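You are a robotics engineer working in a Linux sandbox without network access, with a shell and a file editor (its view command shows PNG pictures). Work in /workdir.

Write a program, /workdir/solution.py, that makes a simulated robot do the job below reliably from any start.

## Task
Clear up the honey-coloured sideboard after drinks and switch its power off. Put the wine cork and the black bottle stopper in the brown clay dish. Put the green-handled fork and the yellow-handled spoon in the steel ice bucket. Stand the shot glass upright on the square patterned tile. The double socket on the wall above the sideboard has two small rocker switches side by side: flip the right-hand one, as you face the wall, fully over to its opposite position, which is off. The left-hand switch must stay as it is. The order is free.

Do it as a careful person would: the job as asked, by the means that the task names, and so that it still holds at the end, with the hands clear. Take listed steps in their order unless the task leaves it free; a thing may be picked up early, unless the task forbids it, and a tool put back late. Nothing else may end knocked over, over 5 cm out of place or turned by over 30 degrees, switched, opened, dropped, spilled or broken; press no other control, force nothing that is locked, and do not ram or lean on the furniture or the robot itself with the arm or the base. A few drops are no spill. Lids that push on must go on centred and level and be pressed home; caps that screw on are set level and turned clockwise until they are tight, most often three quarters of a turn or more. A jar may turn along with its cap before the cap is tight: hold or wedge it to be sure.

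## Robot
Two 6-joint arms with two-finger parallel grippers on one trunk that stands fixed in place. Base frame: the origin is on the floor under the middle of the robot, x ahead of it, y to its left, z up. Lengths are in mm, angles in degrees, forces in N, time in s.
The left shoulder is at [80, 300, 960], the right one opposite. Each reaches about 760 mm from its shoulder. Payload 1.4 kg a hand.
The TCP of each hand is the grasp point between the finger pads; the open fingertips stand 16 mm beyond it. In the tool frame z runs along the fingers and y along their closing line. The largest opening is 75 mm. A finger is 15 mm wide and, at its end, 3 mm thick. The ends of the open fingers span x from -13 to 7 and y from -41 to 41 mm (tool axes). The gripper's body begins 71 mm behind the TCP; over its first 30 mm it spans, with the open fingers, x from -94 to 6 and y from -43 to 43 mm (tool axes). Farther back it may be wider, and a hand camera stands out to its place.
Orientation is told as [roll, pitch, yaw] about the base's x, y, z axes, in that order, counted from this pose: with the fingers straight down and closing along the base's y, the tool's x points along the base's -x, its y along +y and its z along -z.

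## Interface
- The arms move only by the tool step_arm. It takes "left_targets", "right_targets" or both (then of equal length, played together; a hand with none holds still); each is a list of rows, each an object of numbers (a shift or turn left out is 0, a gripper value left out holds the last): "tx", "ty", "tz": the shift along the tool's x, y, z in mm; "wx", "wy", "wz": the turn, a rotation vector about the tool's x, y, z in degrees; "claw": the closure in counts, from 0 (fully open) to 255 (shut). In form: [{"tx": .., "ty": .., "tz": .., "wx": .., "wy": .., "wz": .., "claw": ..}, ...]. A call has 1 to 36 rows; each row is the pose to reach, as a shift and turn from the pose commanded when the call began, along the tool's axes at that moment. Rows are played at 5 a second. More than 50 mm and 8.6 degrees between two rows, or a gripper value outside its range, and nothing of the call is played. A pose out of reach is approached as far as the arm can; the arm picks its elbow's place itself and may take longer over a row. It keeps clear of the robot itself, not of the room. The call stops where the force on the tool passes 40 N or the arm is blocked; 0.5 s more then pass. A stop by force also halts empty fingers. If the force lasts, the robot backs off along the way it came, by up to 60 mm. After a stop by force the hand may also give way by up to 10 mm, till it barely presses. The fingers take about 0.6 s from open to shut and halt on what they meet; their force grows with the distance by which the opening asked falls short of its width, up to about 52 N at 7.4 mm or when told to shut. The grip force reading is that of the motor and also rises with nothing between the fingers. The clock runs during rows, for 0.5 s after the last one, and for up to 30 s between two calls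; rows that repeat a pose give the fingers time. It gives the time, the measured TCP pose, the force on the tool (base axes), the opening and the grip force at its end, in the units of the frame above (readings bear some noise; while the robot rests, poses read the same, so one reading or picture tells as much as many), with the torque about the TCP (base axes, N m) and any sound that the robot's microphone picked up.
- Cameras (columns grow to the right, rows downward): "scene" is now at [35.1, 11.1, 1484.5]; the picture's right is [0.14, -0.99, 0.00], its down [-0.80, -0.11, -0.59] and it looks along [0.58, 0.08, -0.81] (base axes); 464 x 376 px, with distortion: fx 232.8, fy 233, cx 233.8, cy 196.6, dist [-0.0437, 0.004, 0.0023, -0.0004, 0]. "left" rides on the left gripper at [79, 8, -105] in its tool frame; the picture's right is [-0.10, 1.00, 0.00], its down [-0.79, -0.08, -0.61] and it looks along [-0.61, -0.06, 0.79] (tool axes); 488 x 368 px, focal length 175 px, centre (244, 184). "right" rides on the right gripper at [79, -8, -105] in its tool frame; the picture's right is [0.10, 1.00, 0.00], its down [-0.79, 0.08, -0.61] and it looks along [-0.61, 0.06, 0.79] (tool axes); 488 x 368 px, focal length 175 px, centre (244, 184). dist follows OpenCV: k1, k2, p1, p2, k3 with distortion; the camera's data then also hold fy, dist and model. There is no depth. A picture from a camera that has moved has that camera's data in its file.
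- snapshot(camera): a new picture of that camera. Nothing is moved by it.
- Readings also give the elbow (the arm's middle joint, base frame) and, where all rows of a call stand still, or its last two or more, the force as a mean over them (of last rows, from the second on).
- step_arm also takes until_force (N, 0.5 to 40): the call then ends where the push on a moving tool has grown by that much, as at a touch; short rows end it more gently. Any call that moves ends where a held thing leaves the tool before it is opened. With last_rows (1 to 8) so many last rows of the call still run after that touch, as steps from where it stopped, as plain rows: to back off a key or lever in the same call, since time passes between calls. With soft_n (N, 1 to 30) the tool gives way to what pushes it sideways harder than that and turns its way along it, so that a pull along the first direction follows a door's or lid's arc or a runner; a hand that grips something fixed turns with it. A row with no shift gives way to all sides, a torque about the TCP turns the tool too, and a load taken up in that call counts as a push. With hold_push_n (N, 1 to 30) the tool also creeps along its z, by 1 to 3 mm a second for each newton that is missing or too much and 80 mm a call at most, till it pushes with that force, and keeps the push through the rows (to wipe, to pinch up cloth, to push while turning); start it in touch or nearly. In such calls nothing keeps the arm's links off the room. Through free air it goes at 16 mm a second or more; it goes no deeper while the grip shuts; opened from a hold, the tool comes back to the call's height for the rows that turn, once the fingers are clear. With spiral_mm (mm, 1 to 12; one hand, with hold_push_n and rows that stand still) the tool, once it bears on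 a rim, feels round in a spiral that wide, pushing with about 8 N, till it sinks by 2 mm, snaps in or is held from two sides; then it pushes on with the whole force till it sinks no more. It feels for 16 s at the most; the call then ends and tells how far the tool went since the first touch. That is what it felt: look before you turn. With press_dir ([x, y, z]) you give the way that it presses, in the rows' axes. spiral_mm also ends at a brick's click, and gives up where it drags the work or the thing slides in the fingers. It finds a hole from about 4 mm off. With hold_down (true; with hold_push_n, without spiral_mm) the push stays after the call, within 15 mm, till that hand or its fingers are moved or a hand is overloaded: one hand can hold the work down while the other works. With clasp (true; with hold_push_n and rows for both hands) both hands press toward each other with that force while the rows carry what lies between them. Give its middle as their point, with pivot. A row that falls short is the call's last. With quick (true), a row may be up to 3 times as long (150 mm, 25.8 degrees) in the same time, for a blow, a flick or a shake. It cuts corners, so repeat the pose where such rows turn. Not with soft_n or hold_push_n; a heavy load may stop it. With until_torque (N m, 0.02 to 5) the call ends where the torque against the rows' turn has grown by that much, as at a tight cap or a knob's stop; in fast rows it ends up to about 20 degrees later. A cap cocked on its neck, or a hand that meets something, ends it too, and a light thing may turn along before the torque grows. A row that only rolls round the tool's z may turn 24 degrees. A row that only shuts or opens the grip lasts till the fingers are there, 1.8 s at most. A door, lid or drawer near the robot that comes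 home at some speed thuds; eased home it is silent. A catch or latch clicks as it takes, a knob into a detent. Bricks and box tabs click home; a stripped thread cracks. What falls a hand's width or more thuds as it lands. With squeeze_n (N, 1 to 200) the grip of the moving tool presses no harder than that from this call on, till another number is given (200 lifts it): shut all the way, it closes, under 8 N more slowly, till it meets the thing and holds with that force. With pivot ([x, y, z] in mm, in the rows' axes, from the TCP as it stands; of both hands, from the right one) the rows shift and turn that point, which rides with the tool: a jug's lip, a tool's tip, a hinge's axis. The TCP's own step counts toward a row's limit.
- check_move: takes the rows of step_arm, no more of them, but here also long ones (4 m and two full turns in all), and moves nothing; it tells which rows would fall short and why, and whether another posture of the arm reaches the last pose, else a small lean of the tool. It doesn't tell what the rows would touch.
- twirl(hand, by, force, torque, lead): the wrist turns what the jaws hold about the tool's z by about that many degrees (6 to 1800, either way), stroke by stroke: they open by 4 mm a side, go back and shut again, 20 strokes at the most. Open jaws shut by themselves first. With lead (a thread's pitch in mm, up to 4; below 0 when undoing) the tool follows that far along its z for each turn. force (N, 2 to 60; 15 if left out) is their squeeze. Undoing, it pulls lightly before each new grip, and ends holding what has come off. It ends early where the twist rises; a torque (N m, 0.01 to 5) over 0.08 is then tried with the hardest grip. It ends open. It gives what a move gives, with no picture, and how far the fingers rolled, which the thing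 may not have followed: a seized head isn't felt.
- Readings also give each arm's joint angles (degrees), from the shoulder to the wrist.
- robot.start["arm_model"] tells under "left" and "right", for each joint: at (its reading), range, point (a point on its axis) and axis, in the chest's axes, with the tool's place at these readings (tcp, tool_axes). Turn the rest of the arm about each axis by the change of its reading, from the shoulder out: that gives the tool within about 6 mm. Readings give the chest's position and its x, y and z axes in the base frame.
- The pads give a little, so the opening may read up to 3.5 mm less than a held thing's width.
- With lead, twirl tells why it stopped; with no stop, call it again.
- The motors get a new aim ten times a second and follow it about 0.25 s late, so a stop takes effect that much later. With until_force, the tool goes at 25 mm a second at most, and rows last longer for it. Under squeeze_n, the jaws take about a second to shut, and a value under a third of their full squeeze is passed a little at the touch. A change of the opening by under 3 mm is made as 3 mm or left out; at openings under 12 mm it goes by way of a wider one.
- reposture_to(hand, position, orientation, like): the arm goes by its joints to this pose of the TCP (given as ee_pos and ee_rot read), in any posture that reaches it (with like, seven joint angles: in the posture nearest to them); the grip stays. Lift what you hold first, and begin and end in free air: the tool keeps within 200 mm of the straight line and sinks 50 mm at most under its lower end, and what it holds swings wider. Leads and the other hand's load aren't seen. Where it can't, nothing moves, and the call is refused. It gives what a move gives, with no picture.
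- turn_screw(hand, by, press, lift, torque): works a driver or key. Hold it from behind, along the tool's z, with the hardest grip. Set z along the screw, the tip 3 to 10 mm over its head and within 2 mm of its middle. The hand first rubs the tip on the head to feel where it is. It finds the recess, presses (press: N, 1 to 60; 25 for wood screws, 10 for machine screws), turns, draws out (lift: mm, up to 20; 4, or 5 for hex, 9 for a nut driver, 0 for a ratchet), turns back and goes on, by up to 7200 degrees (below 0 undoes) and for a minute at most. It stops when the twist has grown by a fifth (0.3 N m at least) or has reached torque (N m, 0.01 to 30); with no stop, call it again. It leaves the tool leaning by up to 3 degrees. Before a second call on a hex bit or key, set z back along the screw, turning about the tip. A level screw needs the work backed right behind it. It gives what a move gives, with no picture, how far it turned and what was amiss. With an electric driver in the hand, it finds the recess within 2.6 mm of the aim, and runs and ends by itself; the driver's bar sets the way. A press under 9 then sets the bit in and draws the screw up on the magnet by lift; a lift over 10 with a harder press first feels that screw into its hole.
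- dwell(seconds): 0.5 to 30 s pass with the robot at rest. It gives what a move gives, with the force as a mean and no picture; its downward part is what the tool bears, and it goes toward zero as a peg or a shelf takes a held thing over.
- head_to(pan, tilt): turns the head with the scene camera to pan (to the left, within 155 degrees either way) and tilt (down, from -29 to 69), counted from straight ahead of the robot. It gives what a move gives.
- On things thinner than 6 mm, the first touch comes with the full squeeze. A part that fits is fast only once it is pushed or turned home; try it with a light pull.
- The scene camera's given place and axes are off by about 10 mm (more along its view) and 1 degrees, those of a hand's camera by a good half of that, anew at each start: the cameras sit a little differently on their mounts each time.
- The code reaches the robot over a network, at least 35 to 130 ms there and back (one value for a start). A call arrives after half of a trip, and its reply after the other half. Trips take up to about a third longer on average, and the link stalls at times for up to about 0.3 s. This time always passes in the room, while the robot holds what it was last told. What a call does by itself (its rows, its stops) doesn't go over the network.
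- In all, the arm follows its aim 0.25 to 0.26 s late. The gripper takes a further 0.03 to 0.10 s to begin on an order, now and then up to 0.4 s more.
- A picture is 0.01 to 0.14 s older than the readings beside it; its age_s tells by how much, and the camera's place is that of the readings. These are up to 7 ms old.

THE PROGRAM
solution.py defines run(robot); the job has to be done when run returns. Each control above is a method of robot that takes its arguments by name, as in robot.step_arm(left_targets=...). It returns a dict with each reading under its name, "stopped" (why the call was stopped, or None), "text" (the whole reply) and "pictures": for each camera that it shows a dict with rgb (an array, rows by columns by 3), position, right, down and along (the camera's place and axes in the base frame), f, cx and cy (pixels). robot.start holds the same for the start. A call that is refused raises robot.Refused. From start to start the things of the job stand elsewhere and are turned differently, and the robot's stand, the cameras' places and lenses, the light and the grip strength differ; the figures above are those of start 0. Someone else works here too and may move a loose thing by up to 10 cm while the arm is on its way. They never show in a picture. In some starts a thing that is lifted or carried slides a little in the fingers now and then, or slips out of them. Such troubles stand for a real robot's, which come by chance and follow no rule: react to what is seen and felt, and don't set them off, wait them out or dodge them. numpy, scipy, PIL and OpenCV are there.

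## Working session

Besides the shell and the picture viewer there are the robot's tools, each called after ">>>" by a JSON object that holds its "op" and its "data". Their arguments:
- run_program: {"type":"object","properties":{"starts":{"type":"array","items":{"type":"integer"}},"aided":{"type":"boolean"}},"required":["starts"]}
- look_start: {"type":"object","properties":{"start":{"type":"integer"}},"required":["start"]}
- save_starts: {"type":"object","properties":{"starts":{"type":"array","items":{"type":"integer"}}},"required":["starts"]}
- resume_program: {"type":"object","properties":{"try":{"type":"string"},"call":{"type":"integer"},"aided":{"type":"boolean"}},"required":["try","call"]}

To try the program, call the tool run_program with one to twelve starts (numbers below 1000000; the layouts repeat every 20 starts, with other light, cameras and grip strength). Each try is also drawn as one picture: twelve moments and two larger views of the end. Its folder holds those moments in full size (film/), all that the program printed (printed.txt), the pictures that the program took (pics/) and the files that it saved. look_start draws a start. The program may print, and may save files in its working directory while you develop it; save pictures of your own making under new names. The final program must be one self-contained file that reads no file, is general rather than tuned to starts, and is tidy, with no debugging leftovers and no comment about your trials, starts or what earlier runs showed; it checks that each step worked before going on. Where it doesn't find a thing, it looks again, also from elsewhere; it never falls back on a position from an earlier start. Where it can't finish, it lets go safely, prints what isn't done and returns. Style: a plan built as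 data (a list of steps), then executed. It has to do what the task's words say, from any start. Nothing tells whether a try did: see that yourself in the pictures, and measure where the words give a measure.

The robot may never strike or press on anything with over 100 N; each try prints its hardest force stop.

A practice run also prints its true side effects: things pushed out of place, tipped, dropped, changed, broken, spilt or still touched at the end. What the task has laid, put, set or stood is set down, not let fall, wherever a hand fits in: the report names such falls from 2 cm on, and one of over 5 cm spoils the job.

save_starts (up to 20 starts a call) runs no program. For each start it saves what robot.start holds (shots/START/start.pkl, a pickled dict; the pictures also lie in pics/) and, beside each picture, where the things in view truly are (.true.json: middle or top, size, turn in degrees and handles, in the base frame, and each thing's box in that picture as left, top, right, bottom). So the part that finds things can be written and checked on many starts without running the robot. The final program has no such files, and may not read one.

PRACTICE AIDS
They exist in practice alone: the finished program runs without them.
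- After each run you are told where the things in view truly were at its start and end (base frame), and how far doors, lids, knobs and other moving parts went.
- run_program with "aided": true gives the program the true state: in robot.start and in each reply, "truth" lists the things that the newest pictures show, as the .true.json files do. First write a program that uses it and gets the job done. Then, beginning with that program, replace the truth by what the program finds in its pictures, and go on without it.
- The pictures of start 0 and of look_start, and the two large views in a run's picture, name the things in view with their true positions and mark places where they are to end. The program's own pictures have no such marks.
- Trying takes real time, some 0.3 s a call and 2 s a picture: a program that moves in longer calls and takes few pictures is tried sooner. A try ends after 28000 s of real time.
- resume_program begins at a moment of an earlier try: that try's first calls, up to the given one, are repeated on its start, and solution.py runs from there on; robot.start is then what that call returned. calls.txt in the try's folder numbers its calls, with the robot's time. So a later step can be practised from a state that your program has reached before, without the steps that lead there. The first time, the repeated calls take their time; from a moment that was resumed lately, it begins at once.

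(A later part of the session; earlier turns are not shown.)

```bash
cd /workdir && ls -la . src dev runs && wc -l src/*.py dev/*.py
```

```text
.:
total 112
drwxr-xr-x 10 agent agent  4096 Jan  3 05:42 .
drwxr-xr-x 22 root  root   4096 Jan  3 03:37 ..
drwxr-xr-x  2 agent agent  4096 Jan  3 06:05 __pycache__
-rwxr-xr-x  1 agent agent   322 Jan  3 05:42 build.sh
drwxr-xr-x  2 agent agent  4096 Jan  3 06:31 dev
drwxr-xr-x  2 agent agent  4096 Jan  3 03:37 pics
drwxr-xr-x 14 agent agent  4096 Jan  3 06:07 runs
drwxr-xr-x 22 agent agent  4096 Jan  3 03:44 shots
-rw-r--r--  1 agent agent 63156 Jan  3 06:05 solution.py
drwxr-xr-x  2 agent agent  4096 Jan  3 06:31 src
drwxr-xr-x  3 agent agent  4096 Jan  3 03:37 start0
drwxr-xr-x  2 agent agent  4096 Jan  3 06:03 view

dev:
total 120116
drwxr-xr-x  2 agent agent      4096 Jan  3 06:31 .
drwxr-xr-x 10 agent agent      4096 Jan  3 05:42 ..
-rw-r--r--  1 agent agent       873 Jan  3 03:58 an1.py
-rw-r--r--  1 agent agent      1958 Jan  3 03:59 an2.py
-rw-r--r--  1 agent agent      2325 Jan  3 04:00 an3.py
-rw-r--r--  1 agent agent      3706 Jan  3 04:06 an4.py
-rw-r--r--  1 agent agent      1000 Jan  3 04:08 an5.py
-rw-r--r--  1 agent agent      1574 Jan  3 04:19 an6.py
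-rw-r--r--  1 agent agent      2607 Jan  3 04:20 an7.py
-rw-r--r--  1 agent agent      1072 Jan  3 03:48 boxpose.py
-rw-r--r--  1 agent agent    129334 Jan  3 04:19 cal.pkl
-rw-r--r--  1 agent agent      1991 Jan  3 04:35 colours.py
-rw-r--r--  1 agent agent       836 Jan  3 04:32 crops.py
-rw-r--r--  1 agent agent      1805 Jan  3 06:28 data.py
-rw-r--r--  1 agent agent      2975 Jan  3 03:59 edges.py
-rw-r--r--  1 agent agent      2721 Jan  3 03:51 exp1.py
-rw-r--r--  1 agent agent      3829 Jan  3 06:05 hooks.py
-rw-r--r--  1 agent agent      1915 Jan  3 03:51 kin.py
-rw-r--r--  1 agent agent       977 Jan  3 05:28 layouts.py
-rw-r--r--  1 agent agent       293 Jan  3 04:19 lib.py
-rw-r--r--  1 agent agent      1732 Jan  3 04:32 mkviews.py
-rw-r--r--  1 agent agent       741 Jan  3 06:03 mont.py
-rw-r--r--  1 agent agent      2206 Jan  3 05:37 plantest.py
-rw-r--r--  1 agent agent      2975 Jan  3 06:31 seetest.py
-rw-r--r--  1 agent agent      1889 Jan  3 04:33 shapes.py
-rw-r--r--  1 agent agent      1734 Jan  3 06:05 stub_see.py
-rw-r--r--  1 agent agent       633 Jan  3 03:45 summ.py
-rw-r--r--  1 agent agent  10537537 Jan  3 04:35 views0.pkl
-rw-r--r--  1 agent agent 112219189 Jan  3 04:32 views1.pkl

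runs:
total 56
drwxr-xr-x 14 agent agent 4096 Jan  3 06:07 .
drwxr-xr-x 10 agent agent 4096 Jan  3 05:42 ..
drwxr-xr-x  4 agent agent 4096 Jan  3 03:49 002_start0
drwxr-xr-x  4 agent agent 4096 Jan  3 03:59 003_start1
drwxr-xr-x  4 agent agent 4096 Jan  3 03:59 003_start13
drwxr-xr-x  4 agent agent 4096 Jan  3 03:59 003_start4
drwxr-xr-x  4 agent agent 4096 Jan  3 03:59 003_start9
drwxr-xr-x  4 agent agent 4096 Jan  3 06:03 004_start0
drwxr-xr-x  4 agent agent 4096 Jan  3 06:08 005_start17
drwxr-xr-x  4 agent agent 4096 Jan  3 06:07 005_start2
drwxr-xr-x  4 agent agent 4096 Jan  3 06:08 005_start5
drwxr-xr-x  4 agent agent 4096 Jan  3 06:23 005_start6
drwxr-xr-x  4 agent agent 4096 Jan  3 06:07 005_start7
drwxr-xr-x  4 agent agent 4096 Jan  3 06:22 005_start8

src:
total 92
drwxr-xr-x  2 agent agent  4096 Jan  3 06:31 .
drwxr-xr-x 10 agent agent  4096 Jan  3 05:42 ..
-rw-r--r--  1 agent agent 13762 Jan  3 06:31 10_base.py
-rw-r--r--  1 agent agent  7006 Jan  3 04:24 20_kin.py
-rw-r--r--  1 agent agent  5474 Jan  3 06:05 25_things.py
-rw-r--r--  1 agent agent 11787 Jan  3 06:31 30_see.py
-rw-r--r--  1 agent agent  6079 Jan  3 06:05 40_arm.py
-rw-r--r--  1 agent agent 10669 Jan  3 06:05 50_plan.py
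-rw-r--r--  1 agent agent 10544 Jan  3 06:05 60_job.py
-rw-r--r--  1 agent agent  4774 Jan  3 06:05 70_steps.py
   310 src/10_base.py
   131 src/20_kin.py
   114 src/25_things.py
   223 src/30_see.py
   119 src/40_arm.py
   225 src/50_plan.py
   234 src/60_job.py
   128 src/70_steps.py
    16 dev/an1.py
    34 dev/an2.py
    35 dev/an3.py
    64 dev/an4.py
    16 dev/an5.py
    24 dev/an6.py
    45 dev/an7.py
    24 dev/boxpose.py
    23 dev/colours.py
    13 dev/crops.py
    30 dev/data.py
    55 dev/edges.py
    50 dev/exp1.py
    72 dev/hooks.py
    40 dev/kin.py
    13 dev/layouts.py
     7 dev/lib.py
    33 dev/mkviews.py
    11 dev/mont.py
    34 dev/plantest.py
    43 dev/seetest.py
    34 dev/shapes.py
    28 dev/stub_see.py
    11 dev/summ.py
  2239 total
```

```bash
cd /workdir && cat src/10_base.py src/20_kin.py src/25_things.py
```

```text
"""Clear the sideboard and switch off the right-hand socket switch.

The green mat is the reference for everything: the head camera and both arms are calibrated on its edges.
Things are found with the head camera, measured again with a hand camera just before they are touched, and
each step is checked by sight and by the grip. Lengths are in mm, angles in degrees.
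"""
from dataclasses import dataclass, replace

import cv2
import numpy as np
from scipy import ndimage
from scipy.optimize import least_squares
from scipy.spatial import cKDTree
from scipy.spatial.transform import Rotation

TOP = 763.0                              # height of the mat's surface
MAT_DEPTH, MAT_LENGTH = 348.0, 1190.0
UP = np.array([0.0, 0.0, 1.0])
FINGERS_DOWN = np.diag([-1.0, 1.0, -1.0])
FULL_OPEN = 75.0
MAT_COLOUR = np.array([168.0, 176.0, 155.0])   # every picture is balanced so that the mat has this colour


class Setback(Exception):
    """A step did not work out; it may be tried again after a fresh look."""


# ---------------------------------------------------------------- geometry

def turn(vector):
    return Rotation.from_rotvec(vector, degrees=True).as_matrix()


def turn_vector(matrix):
    return Rotation.from_matrix(matrix).as_rotvec(degrees=True)


def about(axis, angles):
    """Rotation matrices about the x, y or z axis (0, 1, 2)."""
    angles = np.radians(angles)
    i, j = (axis + 1) % 3, (axis + 2) % 3
    matrix = np.zeros(np.shape(angles) + (3, 3))
    matrix[..., axis, axis] = 1
    matrix[..., i, i] = matrix[..., j, j] = np.cos(angles)
    matrix[..., j, i] = np.sin(angles)
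    matrix[..., i, j] = -np.sin(angles)
    return matrix


def pose(position, axes=np.eye(3)):
    position = np.asarray(position, float)
    result = np.zeros(np.broadcast_shapes(position.shape[:-1], axes.shape[:-2]) + (4, 4))
    result[..., :3, :3], result[..., :3, 3], result[..., 3, 3] = axes, position, 1
    return result


def inverse(poses):
    axes = np.swapaxes(poses[..., :3, :3], -1, -2)
    return pose(-(axes @ poses[..., :3, 3:])[..., 0], axes)


def carry(poses, points):
    """The points (n by 3) as seen from outside each of the poses."""
    return np.asarray(points, float) @ np.swapaxes(poses[..., :3, :3], -1, -2) + poses[..., None, :3, 3]


def shifted(poses, shift):
    return pose(poses[..., :3, 3] + shift, poses[..., :3, :3])


def unit(vectors):
    return vectors / np.maximum(np.linalg.norm(vectors, axis=-1, keepdims=True), 1e-9)


def heading(angles):
    angles = np.radians(angles)
    return np.stack([np.cos(angles), np.sin(angles), np.zeros_like(angles)], -1)


def bearing(vectors):
    return np.degrees(np.arctan2(vectors[..., 1], vectors[..., 0]))


def wrap(angles):
    return (angles + 180) % 360 - 180


def combinations(*values):
    """Every combination of the values, as one flat array for each of them."""
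    return [grid.ravel().astype(float) for grid in np.meshgrid(*values, indexing='ij')]


def squared_up(axes):
    left, _, right = np.linalg.svd(axes)
    return left @ right


def sample(image, pixels):
    """The image's values at the pixels (..., 2), interpolated."""
    if image.ndim == 3:
        return np.stack([sample(image[..., c], pixels) for c in range(image.shape[2])], -1)
    return ndimage.map_coordinates(image, [pixels[..., 1], pixels[..., 0]], order=1, mode='nearest')


# ---------------------------------------------------------------- cameras

class View:
    """One picture, with the pose of its camera as stated and as corrected."""

    def __init__(self, picture):
        self.rgb = picture['rgb'].astype(np.float32)
        axes = np.column_stack([picture['right'], picture['down'], picture['along']])
        self.stated = self.pose = pose(picture['position'], squared_up(axes))
        self.focal = np.array([picture['f'], picture.get('fy', picture['f'])], float)
        self.centre = np.array([picture['cx'], picture['cy']], float) - 0.5
        self.distortion = np.array(picture.get('dist', np.zeros(5)), float)
        self.hidden = np.zeros(self.rgb.shape[:2], bool)

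    @property
    def eye(self):
        return self.pose[:3, 3]

    def project(self, points):
        local = (np.asarray(points, float) - self.eye) @ self.pose[:3, :3]
        depth = np.maximum(local[..., 2], 1.0)
        x, y = local[..., 0] / depth, local[..., 1] / depth
        if self.distortion.any():
            k1, k2, p1, p2, k3 = self.distortion
            r = np.minimum(x * x + y * y, 3.0)
            gain = 1 + r * (k1 + r * (k2 + r * k3))
            x, y = (x * gain + 2 * p1 * x * y + p2 * (r + 2 * x * x),
                    y * gain + 2 * p2 * x * y + p1 * (r + 2 * y * y))
        return np.stack([x, y], -1) * self.focal + self.centre

    def rays(self, pixels):
        """Unit rays through the pixels, in the camera's own axes."""
        flat = (np.asarray(pixels, float).reshape(-1, 1, 2) - self.centre) / self.focal
        flat = cv2.undistortPoints(flat, np.eye(3), self.distortion)[:, 0]
        return unit(np.column_stack([flat, np.ones(len(flat))]))

    def on_plane(self, pixels, point, normal=UP):
        rays = self.rays(pixels) @ self.pose[:3, :3].T
        return self.eye + rays * ((point - self.eye) @ normal / (rays @ normal))[:, None]

    def shows(self, pixels):
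        """Which of the pixels lie in the picture and are not covered by the robot."""
        height, width = self.hidden.shape
        u, v = np.moveaxis(np.rint(np.clip(pixels, -1, 2000)).astype(int), -1, 0)
        inside = (u >= 1) & (v >= 1) & (u < width - 1) & (v < height - 1)
        return inside & ~self.hidden[np.clip(v, 0, height - 1), np.clip(u, 0, width - 1)]


class Mat:
    """The mat. Its frame lies at its front right corner, x toward the wall and y along it."""

    def __init__(self, corner, yaw):
        self.frame = pose([corner[0], corner[1], TOP], about(2, yaw))
        self.inward, self.along = self.frame[:3, 0], self.frame[:3, 1]
        self.edge_points = carry(self.frame, [[0, 0, 0], [MAT_DEPTH, 0, 0], [0, 0, 0]])
        self.edge_ways = np.array([self.along, self.along, self.inward])
        self.edge_outsides = np.array([-self.inward, self.inward, -self.along])

    def point(self, x, y, z=0.0):
        return np.stack(np.broadcast_arrays(x, y, z), -1) @ self.frame[:3, :3].T + self.frame[:3, 3]

    def local(self, points):
        return (np.asarray(points, float) - self.frame[:3, 3]) @ self.frame[:3, :3]

    def border_distance(self, points):
        """How far inside the mat's outline the points lie."""
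        x, y, _ = np.moveaxis(self.local(points), -1, 0)
        return np.minimum(np.minimum(x, MAT_DEPTH - x), np.minimum(y, MAT_LENGTH - y))

    def edge_planes(self, edges, cameras):
        """Normals of the planes through each camera and edge, in the camera's axes."""
        normals = unit(np.cross(self.edge_points[edges] - cameras[..., :3, 3], self.edge_ways[edges]))
        return (normals[..., None, :] @ cameras[..., :3, :3])[..., 0, :]

    def sight_edges(self, view, tolerance):
        """Finds the mat's edges near where they are expected; gives (edge, ray) twice for each one seen."""
        pixels, outward = border_pixels(view)
        if len(pixels) < 20:
            return []
        rays = view.rays(pixels)
        across = unit(np.cross(rays, view.rays(pixels + outward[:, ::-1] * [-1, 1])))
        across *= np.sign(np.sum(across * view.rays(pixels + outward), 1))[:, None]
        chance, sightings = np.random.default_rng(0), []
        for edge in range(3):
            plane = self.edge_planes(edge, view.pose)
            plane *= np.sign(plane @ (self.edge_outsides[edge] @ view.pose[:3, :3]))
            near = rays[(np.abs(rays @ plane) < np.radians(tolerance)) & (across @ plane > 0.93)]
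            if len(near) < 25:
                continue
            trials = np.cross(*near[chance.integers(len(near), size=(2, 300))])
            trials = unit(trials[np.linalg.norm(trials, axis=1) > 0.05])
            trials = trials[np.abs(trials @ plane) > np.cos(np.radians(tolerance + 1))]
            if not len(trials):
                continue
            fitting = np.abs(trials @ near.T) < 0.004
            line = near[fitting[fitting.sum(1).argmax()]]
            if len(line) >= 25:
                middle = line.mean(0)
                _, spread, ways = np.linalg.svd(line - middle, full_matrices=False)
                half = ways[0] * spread[0] / np.sqrt(len(line))
                sightings += [(edge, middle + half), (edge, middle - half)]
        return sightings


def tints(rgb):
    """Brightness, red over green and green over blue, as logarithms that are zero for the mat."""
    red, green, blue = np.moveaxis(np.log((np.maximum(rgb, 0) + 4) / (MAT_COLOUR + 4)), -1, 0)
    return np.stack([(red + green + blue) / 3, red - green, green - blue], -1)


def looks_like_mat(rgb):
    return (np.abs(tints(rgb)) < [0.7, 0.075, 0.14]).all(-1)


def colour_gains(view, points):
    """Gains that give the mat its colour, or None. The mat is the least red wide area among the points."""
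    pixels = view.project(points)
    colours = sample(cv2.GaussianBlur(view.rgb, (0, 0), 1.5), pixels[view.shows(pixels)])
    colours = colours[(colours.min(1) > 60) & (colours.max(1) < 250)]
    if len(colours) < 60:
        return None
    hues = tints(colours)[:, 1:]
    low, high = np.percentile(hues[:, 0], [8, 25])
    alike = (np.abs(hues - np.median(hues[(hues[:, 0] >= low) & (hues[:, 0] <= high)], 0)) < [0.05, 0.09]).all(1)
    return MAT_COLOUR / np.median(colours[alike], 0) if alike.sum() >= 40 else None


def border_pixels(view):
    """Pixels where the mat's colour turns into that of wood, with the direction toward the wood."""
    smooth = cv2.GaussianBlur(view.rgb, (0, 0), 0.8)
    warmth = smooth[..., 0] - smooth[..., 1] / 2 - smooth[..., 2] / 2
    slope = np.dstack([cv2.Sobel(warmth, cv2.CV_32F, 1, 0), cv2.Sobel(warmth, cv2.CV_32F, 0, 1)]) / 8
    strength = np.linalg.norm(slope, axis=2)
    v, u = np.nonzero(strength > 5)
    pixels, outward = np.column_stack([u, v]).astype(float), unit(slope[v, u])
    before, here, after = sample(strength, pixels - outward), strength[v, u], sample(strength, pixels + outward)
    keep = ((here >= before) & (here > after) & (tints(sample(smooth, pixels + 2.5 * outward))[:, 1] > 0.17)
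            & looks_like_mat(sample(smooth, pixels - 3 * outward))
            & looks_like_mat(sample(smooth, pixels - 6 * outward)))
    peak = 0.5 * (before - after) / np.minimum(before - 2 * here + after, -1e-6)
    return (pixels + peak[:, None] * outward)[keep], outward[keep]


def find_fingertips(views, expected):
    """The pixels of both open fingertips: the ends of the dark shape that stays put in all the views."""
    zoom = 4
    steady = np.median([view.rgb.max(2) for view in views], axis=0).astype(np.float32)
    tips = []
    for u, v in np.rint(expected).astype(int):
        left, top = u - 35, v - 35
        patch = cv2.resize(steady[top:v + 45, left:u + 35], None, fx=zoom, fy=zoom, interpolation=cv2.INTER_CUBIC)
        level = (np.percentile(patch[50 * zoom:], 10) + np.median(patch[:45 * zoom])) / 2
        labels, _ = ndimage.label(patch < level)
        roots = labels[-1][labels[-1] > 0]
        if not len(roots):
            return None
        finger = labels == np.bincount(roots).argmax()
        row = np.nonzero(finger.any(1))[0][0]
        columns = np.nonzero(finger[min(row + 2 * zoom, len(finger) - 1)])[0]
        if row == 0 or len(columns) > 10 * zoom:
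            return None
        tips.append([left + (columns.mean() + 0.5) / zoom - 0.5, top + row / zoom - 0.5])
    return np.array(tips)


def find_mat(view):
    """The mat as the head camera sees it, from the outline of its colour and then from its edges."""
    step = 4.0
    x, y = np.meshgrid(np.arange(150, 1000, step), np.arange(-800, 1000, step), indexing='ij')
    pixels = view.project(np.dstack([x, y, np.full_like(x, TOP)]))
    green = looks_like_mat(sample(cv2.GaussianBlur(view.rgb, (0, 0), 1), pixels)) & view.shows(pixels)
    labels, count = ndimage.label(ndimage.binary_opening(green, iterations=4))
    if not count:
        return None
    patch = labels == np.bincount(labels[labels > 0]).argmax()
    if patch.sum() * step ** 2 < 0.15 * MAT_DEPTH * MAT_LENGTH:
        return None
    points = np.column_stack([x[patch], y[patch], np.zeros(patch.sum())])
    yaws = np.arange(-30, 30.1, 0.5)
    limits = np.percentile(points @ about(2, yaws), [0.5, 99.5], axis=1)
    best = np.argmin(limits[1, :, 0] - limits[0, :, 0])
    guess = np.r_[(about(2, yaws[best]) @ limits[0, best])[:2], yaws[best]]
    for tolerance in (4, 2):
        sightings = Mat(guess[:2], guess[2]).sight_edges(view, tolerance)
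        if len(sightings) < 6:
            return None
        edges, rays = (np.array(column) for column in zip(*sightings))
        guess = least_squares(lambda g: np.sum(Mat(g[:2], g[2]).edge_planes(edges, view.pose) * rays, 1) * 500, guess).x
    return Mat(guess[:2], guess[2])


def head_correction(views, mat):
    """How the head camera truly sits on its mount, from the mat's edges in the views."""
    spread = np.array([10, 10, 14, 1, 1, 1])
    sightings = [(view.stated, edge, ray) for view in views for edge, ray in mat.sight_edges(view, 3)]
    if not sightings:
        return np.eye(4)
    stated, edges, rays = (np.array(column) for column in zip(*sightings))

    def correction(scaled):
        return pose((scaled * spread)[:3], turn((scaled * spread)[3:]))

    def misfit(scaled):
        return np.r_[np.sum(mat.edge_planes(edges, stated @ correction(scaled)) * rays, 1) / 0.0007, scaled]

    return correction(least_squares(misfit, np.zeros(6), loss='soft_l1', f_scale=2).x)


# ---------------------------------------------------------------- the arm's model

class Linkage:
    """Kinematics of one arm, with the errors of its readings as learnt from its camera.

    Joint values are, in this order: swing, shoulder, elbow, wrist pitch, wrist yaw and roll.
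    """

    JOINTS = [0, 1, 3, 4, 5, 6]
    SIGHTED_TIPS = np.array([[6.0, -39.3, 15.5], [6.0, 39.3, 15.5]])
    FLEX = np.array([0, 0.06, 0.04, 0.29, 0.1, 0])        # degrees per N m
    BASE_SAG = np.array([0, -0.76, 0])
    # Expected sizes of the errors: joint zeros, base shift, base turn, camera shift, camera turn.
    SPREAD = np.array([0.3, 0.3, 0.3, 3, 2.5, 3.5, 20, 15, 3, 0.25, 0.25, 0.8, 4, 4, 10, 0.5, 0.5, 0.5])

    def __init__(self, start, side):
        model = start['arm_model'][side]
        chest = pose(start['chest position'], squared_up(np.array(start['chest axes']).T))
        points = carry(chest, model['point'])[self.JOINTS]
        axes = unit(np.array(model['axis'])[self.JOINTS] @ chest[:3, :3].T)
        tool = chest @ pose(model['tcp'], squared_up(np.array(model['tool_axes']).T))
        wrist = points[5] + axes[5] * ((points[4] - points[5]) @ axes[5])
        self.shoulder = np.array([points[0, 0], points[0, 1], points[1, 2]])
        self.offset = np.linalg.norm(points[1] - self.shoulder)
        self.upper, self.fore, self.link = np.linalg.norm(np.diff([*points[1:4], wrist], axis=0), axis=1)
        self.wrist_in_tool = carry(inverse(tool), [wrist])[0]
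        now = self.nominal_joints(tool)
        frames = about(2, now[0])
        signs = np.sign(np.sum(axes * [UP, *[frames[:, 1]] * 3, frames[:, 0], tool[:3, 2]], 1))
        ends = now[:, None] + signs[:, None] * (np.array(model['range']) - np.c_[model['at']])[self.JOINTS]
        self.low, self.high = ends.min(1), ends.max(1)
        self.stated_mount = inverse(tool) @ View(start['pictures'][side]).stated
        self.errors = np.zeros(len(self.SPREAD))
        self.sightings, self.tips = [], None

    def nominal_joints(self, tools):
        """Joint values for tool poses by the maker's model; NaN where the arm is too short."""
        wrist = tools[..., :3, 3] + tools[..., :3, :3] @ self.wrist_in_tool - self.shoulder
        swing = bearing(wrist)
        axes = about(2, -swing) @ tools[..., :3, :3]
        lean = np.arctan2(axes[..., 0, 2], -axes[..., 2, 2])
        yaw = np.degrees(np.arcsin(np.clip(axes[..., 1, 2], -1, 1)))
        out = np.hypot(wrist[..., 0], wrist[..., 1]) - self.offset - self.link * np.sin(lean)
        rise = wrist[..., 2] + self.link * np.cos(lean)
        cosine = (out ** 2 + rise ** 2 - self.upper ** 2 - self.fore ** 2) / (2 * self.upper * self.fore)
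        elbow = np.arccos(np.where(np.abs(cosine) <= 1, cosine, np.nan))
        shoulder = np.arctan2(out, rise) - np.arctan2(self.fore * np.sin(elbow), self.upper + self.fore * cosine)
        rest = FINGERS_DOWN @ about(0, -yaw) @ about(1, np.degrees(lean)) @ axes
        pitches = np.degrees([shoulder, elbow, np.pi - lean - shoulder - elbow])
        return np.stack([swing, *pitches, yaw, bearing(rest[..., 0])], -1)

    def skeleton(self, joints):
        """Shoulder, elbow and wrist pitch joint (..., 3, 3), and the tool pose, by the maker's model."""
        swing = about(2, joints[..., 0])
        pitches = np.radians(np.cumsum(joints[..., 1:4], -1))
        links = np.stack([np.sin(pitches), 0 * pitches, np.cos(pitches)], -1)
        links = links * [[self.upper], [self.fore], [self.link]]
        flat = np.cumsum(np.concatenate([0 * links[..., :1, :] + [self.offset, 0, 0], links], -2), -2)
        points = flat @ np.swapaxes(swing, -1, -2) + self.shoulder
        axes = (swing @ about(1, np.degrees(pitches[..., 2]) - 180) @ about(0, joints[..., 4])
                @ FINGERS_DOWN @ about(2, joints[..., 5]))
        return points[..., :3, :], pose(points[..., 3, :] - axes @ self.wrist_in_tool, axes)

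    def nominal_tool(self, joints):
        return self.skeleton(joints)[1]

    @staticmethod
    def gravity(joints):
        """Rough torque of the arm's own weight on each joint, in N m."""
        upper, fore, hand = np.moveaxis(np.radians(np.cumsum(joints[..., 1:4], -1)), -1, 0)
        yaw = np.radians(joints[..., 4])
        wrist = (0.9 + 0.6 * np.cos(yaw)) * np.sin(hand) + 0.18 * np.cos(hand)
        elbow = wrist + 5.1 * np.sin(fore)
        side = 0.6 * np.sin(yaw) * np.cos(hand)
        return np.stack([0 * yaw, elbow + 8.2 * np.sin(upper), elbow, wrist, side, 0 * yaw], -1)

    def sag(self, joints):
        """How far the links hang beyond their motors."""
        return self.gravity(joints) * self.FLEX

    def base(self, errors):
        return pose(self.shoulder + errors[6:9], turn(errors[9:12] + self.BASE_SAG)) @ pose(-self.shoulder)

    def mount(self, errors=None):
        errors = self.errors if errors is None else errors
        return self.stated_mount @ pose(errors[12:15], turn(errors[15:18]))

    def tool(self, joints, errors=None):
        """Where the tool truly is when the motors stand at these values."""
        errors = self.errors if errors is None else errors
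        return self.base(errors) @ self.nominal_tool(joints + errors[:6] + self.sag(joints))

    def bones(self, joints):
        return carry(self.base(self.errors), self.skeleton(joints + self.errors[:6] + self.sag(joints))[0])

    def joints(self, tools):
        """Motor values that truly bring the tool to these poses; NaN where there are none."""
        wanted = self.nominal_joints(inverse(self.base(self.errors)) @ tools) - self.errors[:6]
        return wanted - self.sag(wanted)

    def slack(self, joints):
        """How many degrees the tightest joint is from its end; negative where out of reach."""
        return np.nan_to_num(np.minimum(joints - self.low, self.high - joints).min(-1), nan=-90.0)

    def place_view(self, view):
        view.pose = self.tool(view.joints) @ self.mount()

    def learn(self, mat):
        """Fits the errors to all sightings of the mat's edges and of the fingertips."""
        if not self.sightings:
            return
        joints, edges, rays = (np.array(column) for column in zip(*self.sightings))

        def misfit(scaled):
            errors = scaled * self.SPREAD
            mount = self.mount(errors)
            parts = [np.sum(mat.edge_planes(edges, self.tool(joints, errors) @ mount) * rays, 1) / 0.002]
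            if self.tips is not None:
                parts.append((unit(carry(inverse(mount), self.SIGHTED_TIPS)) - self.tips).ravel() / 0.001)
            return np.concatenate(parts)

        scaled = self.errors / self.SPREAD
        for softness in (30, 6, 1.5):
            for _ in range(3):
                weights = 1 / np.sqrt(1 + (misfit(scaled) / softness) ** 2)
                weights[len(edges):] = 1
                scaled = least_squares(lambda x: np.r_[misfit(x) * weights, x], scaled, max_nfev=3).x
        self.errors = scaled * self.SPREAD
        return np.abs(misfit(scaled))


# ---------------------------------------------------------------- the things

class Kind:
    """The shape of a thing, as rings along its own z axis: place, half width and, if flat, half thickness.

    tilts are the angles of that axis from the vertical at which the thing can rest, the usual one first.
    The fingers take it at grip_place along the axis, grip_depth beyond the tool's centre.
    """

    def __init__(self, name, rings, tilts=(0,), grip_place=0.0, grip_depth=0.0, square=False):
        self.name, self.tilts, self.grip_place, self.grip_depth = name, tilts, grip_place, grip_depth
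        self.square, self.flat = square, len(rings[0]) == 3
        self.places, self.half_widths, half_thicknesses = np.array([(r[0], r[1], r[-1]) for r in rings], float).T
        outline = heading(np.arange(0, 360, 3.75))
        if square:
            outline /= np.abs(outline).max(1, keepdims=True)
        self.rings = outline * np.c_[half_thicknesses, self.half_widths, self.places][:, None]
        self.rings[..., 2] = self.places[:, None]
        skin = np.concatenate([np.linspace(a, b, int(np.abs(b - a).max() / 3) + 2).reshape(-1, 3)
                               for a, b in zip(self.rings, self.rings[1:])])
        self.surface = skin[np.unique(np.rint(skin / 3), axis=0, return_index=True)[1]]
        self.corners = self.rings[:, ::8].reshape(-1, 3)
        self.grip_width = 2 * np.interp(grip_place, self.places, self.half_widths)

    def resting(self, spots, axes):
        """Poses with these axes in which the thing stands on the spots."""
        lowest = (axes[..., 2, :] @ self.corners.T).min(-1)
        return pose(spots - lowest[..., None] * UP, axes)


CORK = Kind('wine cork', [(-22, 0), (-22, 9.5), (-11, 11), (11, 11), (22, 9.5), (22, 0)], (90, 0), 0, 7)
STOPPER = Kind('bottle stopper', [(-20, 0), (-20, 14), (-16, 17), (-10, 17), (-6, 10), (20, 8), (20, 0)], (0, 106), 7, 7)
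FORK = Kind('fork', [(-70, 5, 3), (-66, 7, 4.5), (14, 6.5, 4.5), (15, 3, 1.5), (34, 3, 1.5), (44, 11, 2), (70, 11, 2)],
            (90,), -54, 11)
SPOON = Kind('spoon', [(-65, 5, 3), (-61, 7, 4.5), (13, 6.5, 4.5), (14, 3, 1.5), (29, 3, 1.5), (38, 12, 4),
                       (48, 14, 4.5), (58, 11, 4), (65, 3, 1.5)], (90,), -50, 11)
GLASS = Kind('shot glass', [(-27.5, 0), (-27.5, 17), (27.5, 22)], (0, 85, 180), 5, 2)
DISH = Kind('clay dish', [(0, 58), (31, 70), (33, 67), (5, 52)])
BUCKET = Kind('ice bucket', [(0, 40), (88, 52), (96, 76), (104, 54), (117, 56)])
TILE = Kind('tile', [(0, 45), (8, 45), (8, 0)], square=True)
KINDS = [DISH, BUCKET, TILE, STOPPER, FORK, SPOON, CORK, GLASS]
FLOORS = {DISH: 6.0, BUCKET: 3.0, TILE: 8.0}       # height of the surface that takes other things


@dataclass(frozen=True)
class Thing:
    kind: Kind
    pose: np.ndarray

    @property
    def position(self):
        return self.pose[:3, 3]

    @property
    def axis(self):
        return self.pose[:3, 2]

    @property
    def standing(self):
        return abs(self.axis[2]) > 0.7

    def distance(self, other):
        """The farthest that any part of it lies from the same part of the other."""
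        return np.linalg.norm(carry(self.pose, self.kind.corners) - carry(other.pose, self.kind.corners), axis=1).max()


# ---------------------------------------------------------------- free space

FINGER = np.array([[16, -4, 3], [0, -15, 6], [-25, -42, 16], [-60, -85, 29], [-71, -94, 29]])   # z, back edge, thickness


def hand_balls(opening):
    """The hand as balls (x, y, z, radius) in the tool frame, with more margin the farther from the fingertips."""
    balls = []
    for z in (14.5, 10, 5, -1, -9, -20, -34, -52):
        back, thickness = (np.interp(-z, -FINGER[:, 0], column) for column in FINGER.T[1:])
        balls += [(x, side * (opening + thickness) / 2, z, thickness / 2 + (14.5 - z) / 15)
                  for x in np.linspace(back + thickness / 2, 6.5 - thickness / 2, 4) for side in (-1, 1)]
    balls += [(x, y, -86, 25) for x in (-79, -56, -32, -9) for y in (-28, 0, 28)]
    balls += [(-44, 0, -125, 45), (-44, 0, -166, 48), (79, 0, -105, 28), (50, 0, -122, 20), (20, 0, -138, 20)]
    return np.array(balls)


def placed_balls(poses, balls):
    centres = carry(poses, balls[:, :3])
    return np.concatenate([centres, np.broadcast_to(balls[:, 3:], centres.shape[:-1] + (1,))], -1)


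def thing_balls(kind):
    """A thing as balls in its own frame."""
    places = np.linspace(kind.places.min() + 4, kind.places.max() - 4, 16 if kind.flat else 5)
    radii = np.maximum(np.interp(places, kind.places, kind.half_widths) - 4, 0)
    ways = heading(np.arange(90, 450, 180 if kind.flat else 45))
    return np.array([(x * radius, y * radius, z, 4) for z, radius in zip(places, radii) for x, y, _ in ways])


class Space:
    """What the arm has to keep clear of: the things, other objects on the mat, the sideboard and the wall."""

    FAR = 60.0

    def __init__(self, mat, wall, things, clutter):
        self.mat, self.wall = mat, wall
        self.points = cKDTree(np.concatenate([clutter, *[carry(t.pose, t.kind.surface) for t in things]]))

    def gap_to_things(self, balls):
        distances = self.points.query(balls[..., :3], distance_upper_bound=self.FAR + 40)[0]
        return np.minimum((distances - balls[..., 3]).min(-1), self.FAR)

    def gap_to_room(self, balls):
        x, _, z = np.moveaxis(self.mat.local(balls[..., :3]), -1, 0)
        return (np.minimum(z, self.wall - x) - balls[..., 3]).min(-1)
```

```bash
cd /workdir && cat src/30_see.py
```

```text
# ---------------------------------------------------------------- finding the things

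def ramp(values, zero, one):
    return np.clip((values - zero) / (one - zero), 0, 1)


def likeness(colour, shade, red, yellow):
    """How much pixels with these tints look like the colour, from 0 to 1."""
    dull = ramp(np.abs(red), 0.5, 0.3) * ramp(np.abs(yellow), 0.55, 0.35)
    if colour == 'clay':
        return ramp(red, 0.2, 0.42) * ramp(red - 0.75 * yellow, 0.05, 0.18) * ramp(shade, -0.15, -0.45)
    if colour == 'black':
        return ramp(shade, -0.55, -1.15) * dull
    if colour == 'cork':
        return ramp(red, 0.07, 0.18) * ramp(yellow, 0.03, 0.14) * ramp(red + yellow, 0.95, 0.75) * ramp(shade, -1.4, -1)
    if colour == 'green':
        return ramp(red, -0.08, -0.3)
    if colour == 'yellow':
        return ramp(yellow - 1.5 * red, 0.05, 0.25) * ramp(yellow, 0.2, 0.5) * ramp(red, -0.05, 0.08)
    if colour == 'steel':
        return np.maximum(ramp(np.abs(shade), 0.15, 0.45), ramp(red, 0.03, 0.09)) * dull
    if colour == 'glaze':
        return ramp(red - 0.3 * yellow, 0.025, 0.07) * ramp(red + yellow, 0.45, 0.25) * ramp(shade, -1.2, -0.8)
    if colour == 'blue':
        return ramp(shade + yellow, -0.2, -0.55) * dull
    return ramp(shade, -0.1, -0.7) * dull


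def drum(low, high, low_radius, high_radius):
    ring = heading(np.arange(0, 360, 15.0))
    return np.r_[ring * low_radius + low * UP, ring * high_radius + high * UP]


def solid(kind, first, last):
    return kind.rings[first:last + 1, ::4].reshape(-1, 3)


# For each kind: the score it must reach, and its marks as colour, weight and the convex solids that have the colour.
LOOKS = {
    DISH: (0.4, [('clay', 1, [solid(DISH, 0, 2)])]),
    BUCKET: (0.3, [('black', 0.5, [drum(116, 117, 51, 51)]), ('edge', 0.5, [drum(116, 117, 53, 53)])]),
    TILE: (0.3, [('glaze', 0.7, [solid(TILE, 0, 1)]), ('blue', 0.3, [drum(8, 8, 15, 15)])]),
    STOPPER: (0.35, [('black', 1, [solid(STOPPER, 1, 4), solid(STOPPER, 4, 5)])]),
    FORK: (0.35, [('green', 0.75, [solid(FORK, 0, 2)]), ('steel', 0.25, [solid(FORK, 2, 4), solid(FORK, 4, 6)])]),
    SPOON: (0.35, [('yellow', 0.75, [solid(SPOON, 0, 2)]), ('steel', 0.25, [solid(SPOON, 2, 4), solid(SPOON, 4, 8)])]),
    CORK: (0.3, [('cork', 1, [solid(CORK, 1, 4)])]),
    GLASS: (0.2, [('glass', 1, [drum(-18, 27.5, 18, 22)])]),
}


def outline(view, solids):
    """Points round the silhouette of the solids, and for each the outward direction in the picture."""
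    hulls = [points[cv2.convexHull(view.project(points).astype(np.float32), returnPoints=False)[:, 0]] for points in solids]
    polygons = [view.project(hull) for hull in hulls]
    lengths = [np.r_[0, np.cumsum(np.linalg.norm(np.roll(p, -1, 0) - p, axis=1))] for p in polygons]
    spacing, points, ways = sum(length[-1] for length in lengths) / 48 + 1e-6, [], []
    for hull, length, polygon in zip(hulls, lengths, polygons):
        places = np.arange(spacing / 2, length[-1], spacing)
        on, before, after = (np.column_stack([np.interp(places + shift * spacing, length[:-1], column, period=length[-1])
                                              for column in hull.T]) for shift in (0, -0.3, 0.3))
        free = [all(other is polygon or cv2.pointPolygonTest(other.astype(np.float32), pixel, True) < -0.5
                    for other in polygons) for pixel in view.project(on).tolist()]
        points.append(on[free])
        ways.append(unit(view.project(after) - view.project(before))[free][:, ::-1] * [1, -1])
    return np.concatenate(points), np.concatenate(ways)


def hide(view, solids, margin):
    """Marks what the convex solids cover in the picture."""
    mask = np.zeros(view.hidden.shape, np.uint8)
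    for points in solids:
        hull = cv2.convexHull(np.clip(view.project(points), -3000, 3000).astype(np.int32))
        cv2.fillConvexPoly(mask, hull, 1)
    view.hidden |= cv2.dilate(mask, np.ones((2 * margin + 1,) * 2, np.uint8)) > 0


def box(xs, ys, zs):
    return np.column_stack(combinations(xs, ys, zs))


def hide_hand(view, tool, opening, load):
    solids = [box([-94, 6], [-50, 50], [-160, -60])]
    for side in (-1, 1):
        cuts = [box([back, 7], side * (opening / 2 + np.array([0, thickness])), [z]) for z, back, thickness in FINGER]
        solids += [np.r_[near, far] for near, far in zip(cuts, cuts[1:])]
    if load:
        solids += [carry(load.pose, points) for _, _, parts in LOOKS[load.kind][1] for points in parts]
    hide(view, [carry(tool, points) for points in solids], 3)


def hide_arm(view, bones, tool):
    joints = np.r_[bones, carry(tool, [[-44, 0, -160]])][:, None] + box(*[[-40, 40]] * 3)
    camera = carry(tool, np.r_[box([66, 92], [-20, 20], [-120, -90]), [[-15, 0, -150]]])
    hide(view, [camera, *np.concatenate([joints[:-1], joints[1:]], 1)], 3)


def floor_under(position, kind, things):
    """The height on which a thing at this position rests."""
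    for holder, radius in ((DISH, 55), (TILE, 45)):
        if kind not in FLOORS and holder in things and np.linalg.norm((things[holder].position - position)[:2]) < radius:
            return TOP + FLOORS[holder]
    return TOP


class Sight:
    """Finds things in one view by how well their outlines part their own colours from the surroundings."""

    CELL = 4.0

    def __init__(self, view, mat):
        self.view, self.mat, self.maps = view, mat, {}
        self.tints = np.moveaxis(tints(cv2.GaussianBlur(view.rgb, (0, 0), 0.7)), -1, 0)
        self.cells = mat.point(*np.meshgrid(np.arange(-30, MAT_DEPTH + 60, self.CELL),
                                            np.arange(-120, MAT_LENGTH, self.CELL), indexing='ij'))

    def map(self, colour):
        if colour not in self.maps:
            self.maps[colour] = cv2.GaussianBlur(likeness(colour, *self.tints).astype(np.float32), (0, 0), 0.6)
        return self.maps[colour]

    def scores(self, thing, shifts, blur):
        """For each shift of the thing: the evidence along its outline, and the share of that which is in view."""
        view, evidence, share = self.view, 0, 0
        reach = max(1.4, blur * view.focal[0] / np.linalg.norm(thing.position - view.eye))
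        for colour, weight, solids in LOOKS[thing.kind][1]:
            points, outward = outline(view, [carry(thing.pose, points) for points in solids])
            if not len(points):
                continue
            pixels, step = view.project(points + shifts[:, None]), reach * outward
            if colour == 'edge':
                across, along = (np.abs(sample(self.tints[0], pixels + way) - sample(self.tints[0], pixels - way))
                                 for way in (step, step[:, ::-1] * [1, -1]))
                signs = (across - along) / (across + along + 0.2)
            else:
                signs = sample(self.map(colour), pixels - step) - sample(self.map(colour), pixels + step)
            shown = view.shows(pixels - step) & view.shows(pixels + step)
            evidence, share = evidence + weight * (signs * shown).mean(1), share + weight * shown.mean(1)
        return evidence + 0 * shifts[:, 0], share + 0 * shifts[:, 0]

    def best_near(self, things, span, step, blur):
        """The best of the things, each tried at shifts up to the span: score, share in view and thing."""
        shifts = box(*[np.arange(-span, span + 0.01, step)] * 2, [0])
        best = (-np.inf,)
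        for thing in things:
            evidence, share = self.scores(thing, shifts, blur)
            i = evidence.argmax()
            if evidence[i] > best[0]:
                best = evidence[i], share[i], Thing(thing.kind, shifted(thing.pose, shifts[i]))
        return best[0] / max(best[1], 0.1), best[1], best[2]

    def refine(self, thing, span=15):
        mark = carry(thing.pose, LOOKS[thing.kind][1][0][2][0]).mean(0)
        for span, step, blur, angle in ((span, 3, 3.5, 6), (3, 1, 1.5, 2), (1, 0.5, 0, 0.7)):
            angles = [0] if thing.standing and not thing.kind.square else angle * np.arange(-2, 3)
            turned = [Thing(thing.kind, pose(mark, about(2, a)) @ pose(-mark) @ thing.pose) for a in angles]
            score, share, better = self.best_near(turned, span, step, blur)
            mark, thing = carry(better.pose @ inverse(thing.pose), [mark])[0], better
        return score, share, thing

    def top_view(self, image, height):
        """The image laid out over the sideboard at a height, and where that is in view."""
        pixels = self.view.project(self.cells + height * UP)
        return sample(image, pixels), self.view.shows(pixels)

    def candidates(self, kind, things):
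        """Fits of the kind at the few places where its main colour stands out most."""
        colour, _, solids = LOOKS[kind][1][0]
        mark = np.concatenate(solids).mean(0)
        height = carry(kind.resting(np.zeros(3), about(1, kind.tilts[0])), [mark])[0, 2]
        flat, shown = self.top_view(self.map(colour), height)
        size = (0.5 * kind.half_widths.max() + 3) / self.CELL
        peaks = ndimage.gaussian_filter(flat * shown, size) - ndimage.gaussian_filter(flat * shown, 2.2 * size)
        peaks[(peaks < ndimage.maximum_filter(peaks, 9)) | ~shown] = 0
        order = np.argsort(-peaks.ravel())[:5]
        for spot in self.cells.reshape(-1, 3)[order[peaks.ravel()[order] > max(0.04, 0.3 * peaks.max())]]:
            floor = floor_under(spot, kind, things)
            spot = self.view.eye + (spot + height * UP - self.view.eye) * (1 - (floor - TOP) / (self.view.eye[2] - TOP - height))
            for tilt in kind.tilts:
                yaws = np.arange(0, 90, 15) if kind.square else [0] if tilt % 180 == 0 else np.arange(0, 360, 15)
                axes = about(2, np.array(yaws, float)) @ about(1, tilt)
                poses = kind.resting((spot - axes @ mark) * [1, 1, 0] + floor * UP, axes)
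                score, share, thing = self.refine(self.best_near([Thing(kind, p) for p in poses], 16, 4, 3.5)[2], 6)
                yield score * (1 if tilt == kind.tilts[0] else 0.85), share, thing

    def find(self, kind, things):
        fits = [(score * min(share, 0.8), thing) for score, share, thing in self.candidates(kind, things)
                if score >= LOOKS[kind][0] and share > 0.45 and not clashes(thing, things)]
        return max(fits, key=lambda fit: fit[0])[1] if fits else None

    def cover(self, thing):
        """Keeps later searches off a thing that has been found."""
        if thing.kind not in (DISH, TILE):
            hide(self.view, [carry(thing.pose, points) for _, _, solids in LOOKS[thing.kind][1] for points in solids], 1)

    def find_all(self):
        things = {}
        for kind in KINDS:
            thing = self.find(kind, things)
            if thing:
                things[kind] = thing
                self.cover(thing)
        return things

    def follow_all(self, things):
        """Those of the things that this view shows well near where they are thought to be, measured anew."""
        seen = {}
        for kind in KINDS:
            thing = things.get(kind)
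            if thing and np.linalg.norm(thing.position - self.view.eye) < 400 and self.scores(thing, np.zeros((1, 3)), 0)[1] > 0.3:
                score, share, thing = self.refine(thing)
                if score >= LOOKS[kind][0] and share > 0.4:
                    seen[kind] = thing
                    self.cover(thing)
        return seen


def clashes(thing, things):
    """Whether the thing would be where the bucket stands, or one holder in another."""
    return any(np.linalg.norm((other.position - thing.position)[:2]) < (85 if thing.kind in FLOORS else 45)
               for kind, other in things.items()
               if kind is not thing.kind and (kind is BUCKET or (kind in FLOORS and thing.kind in FLOORS)))
```

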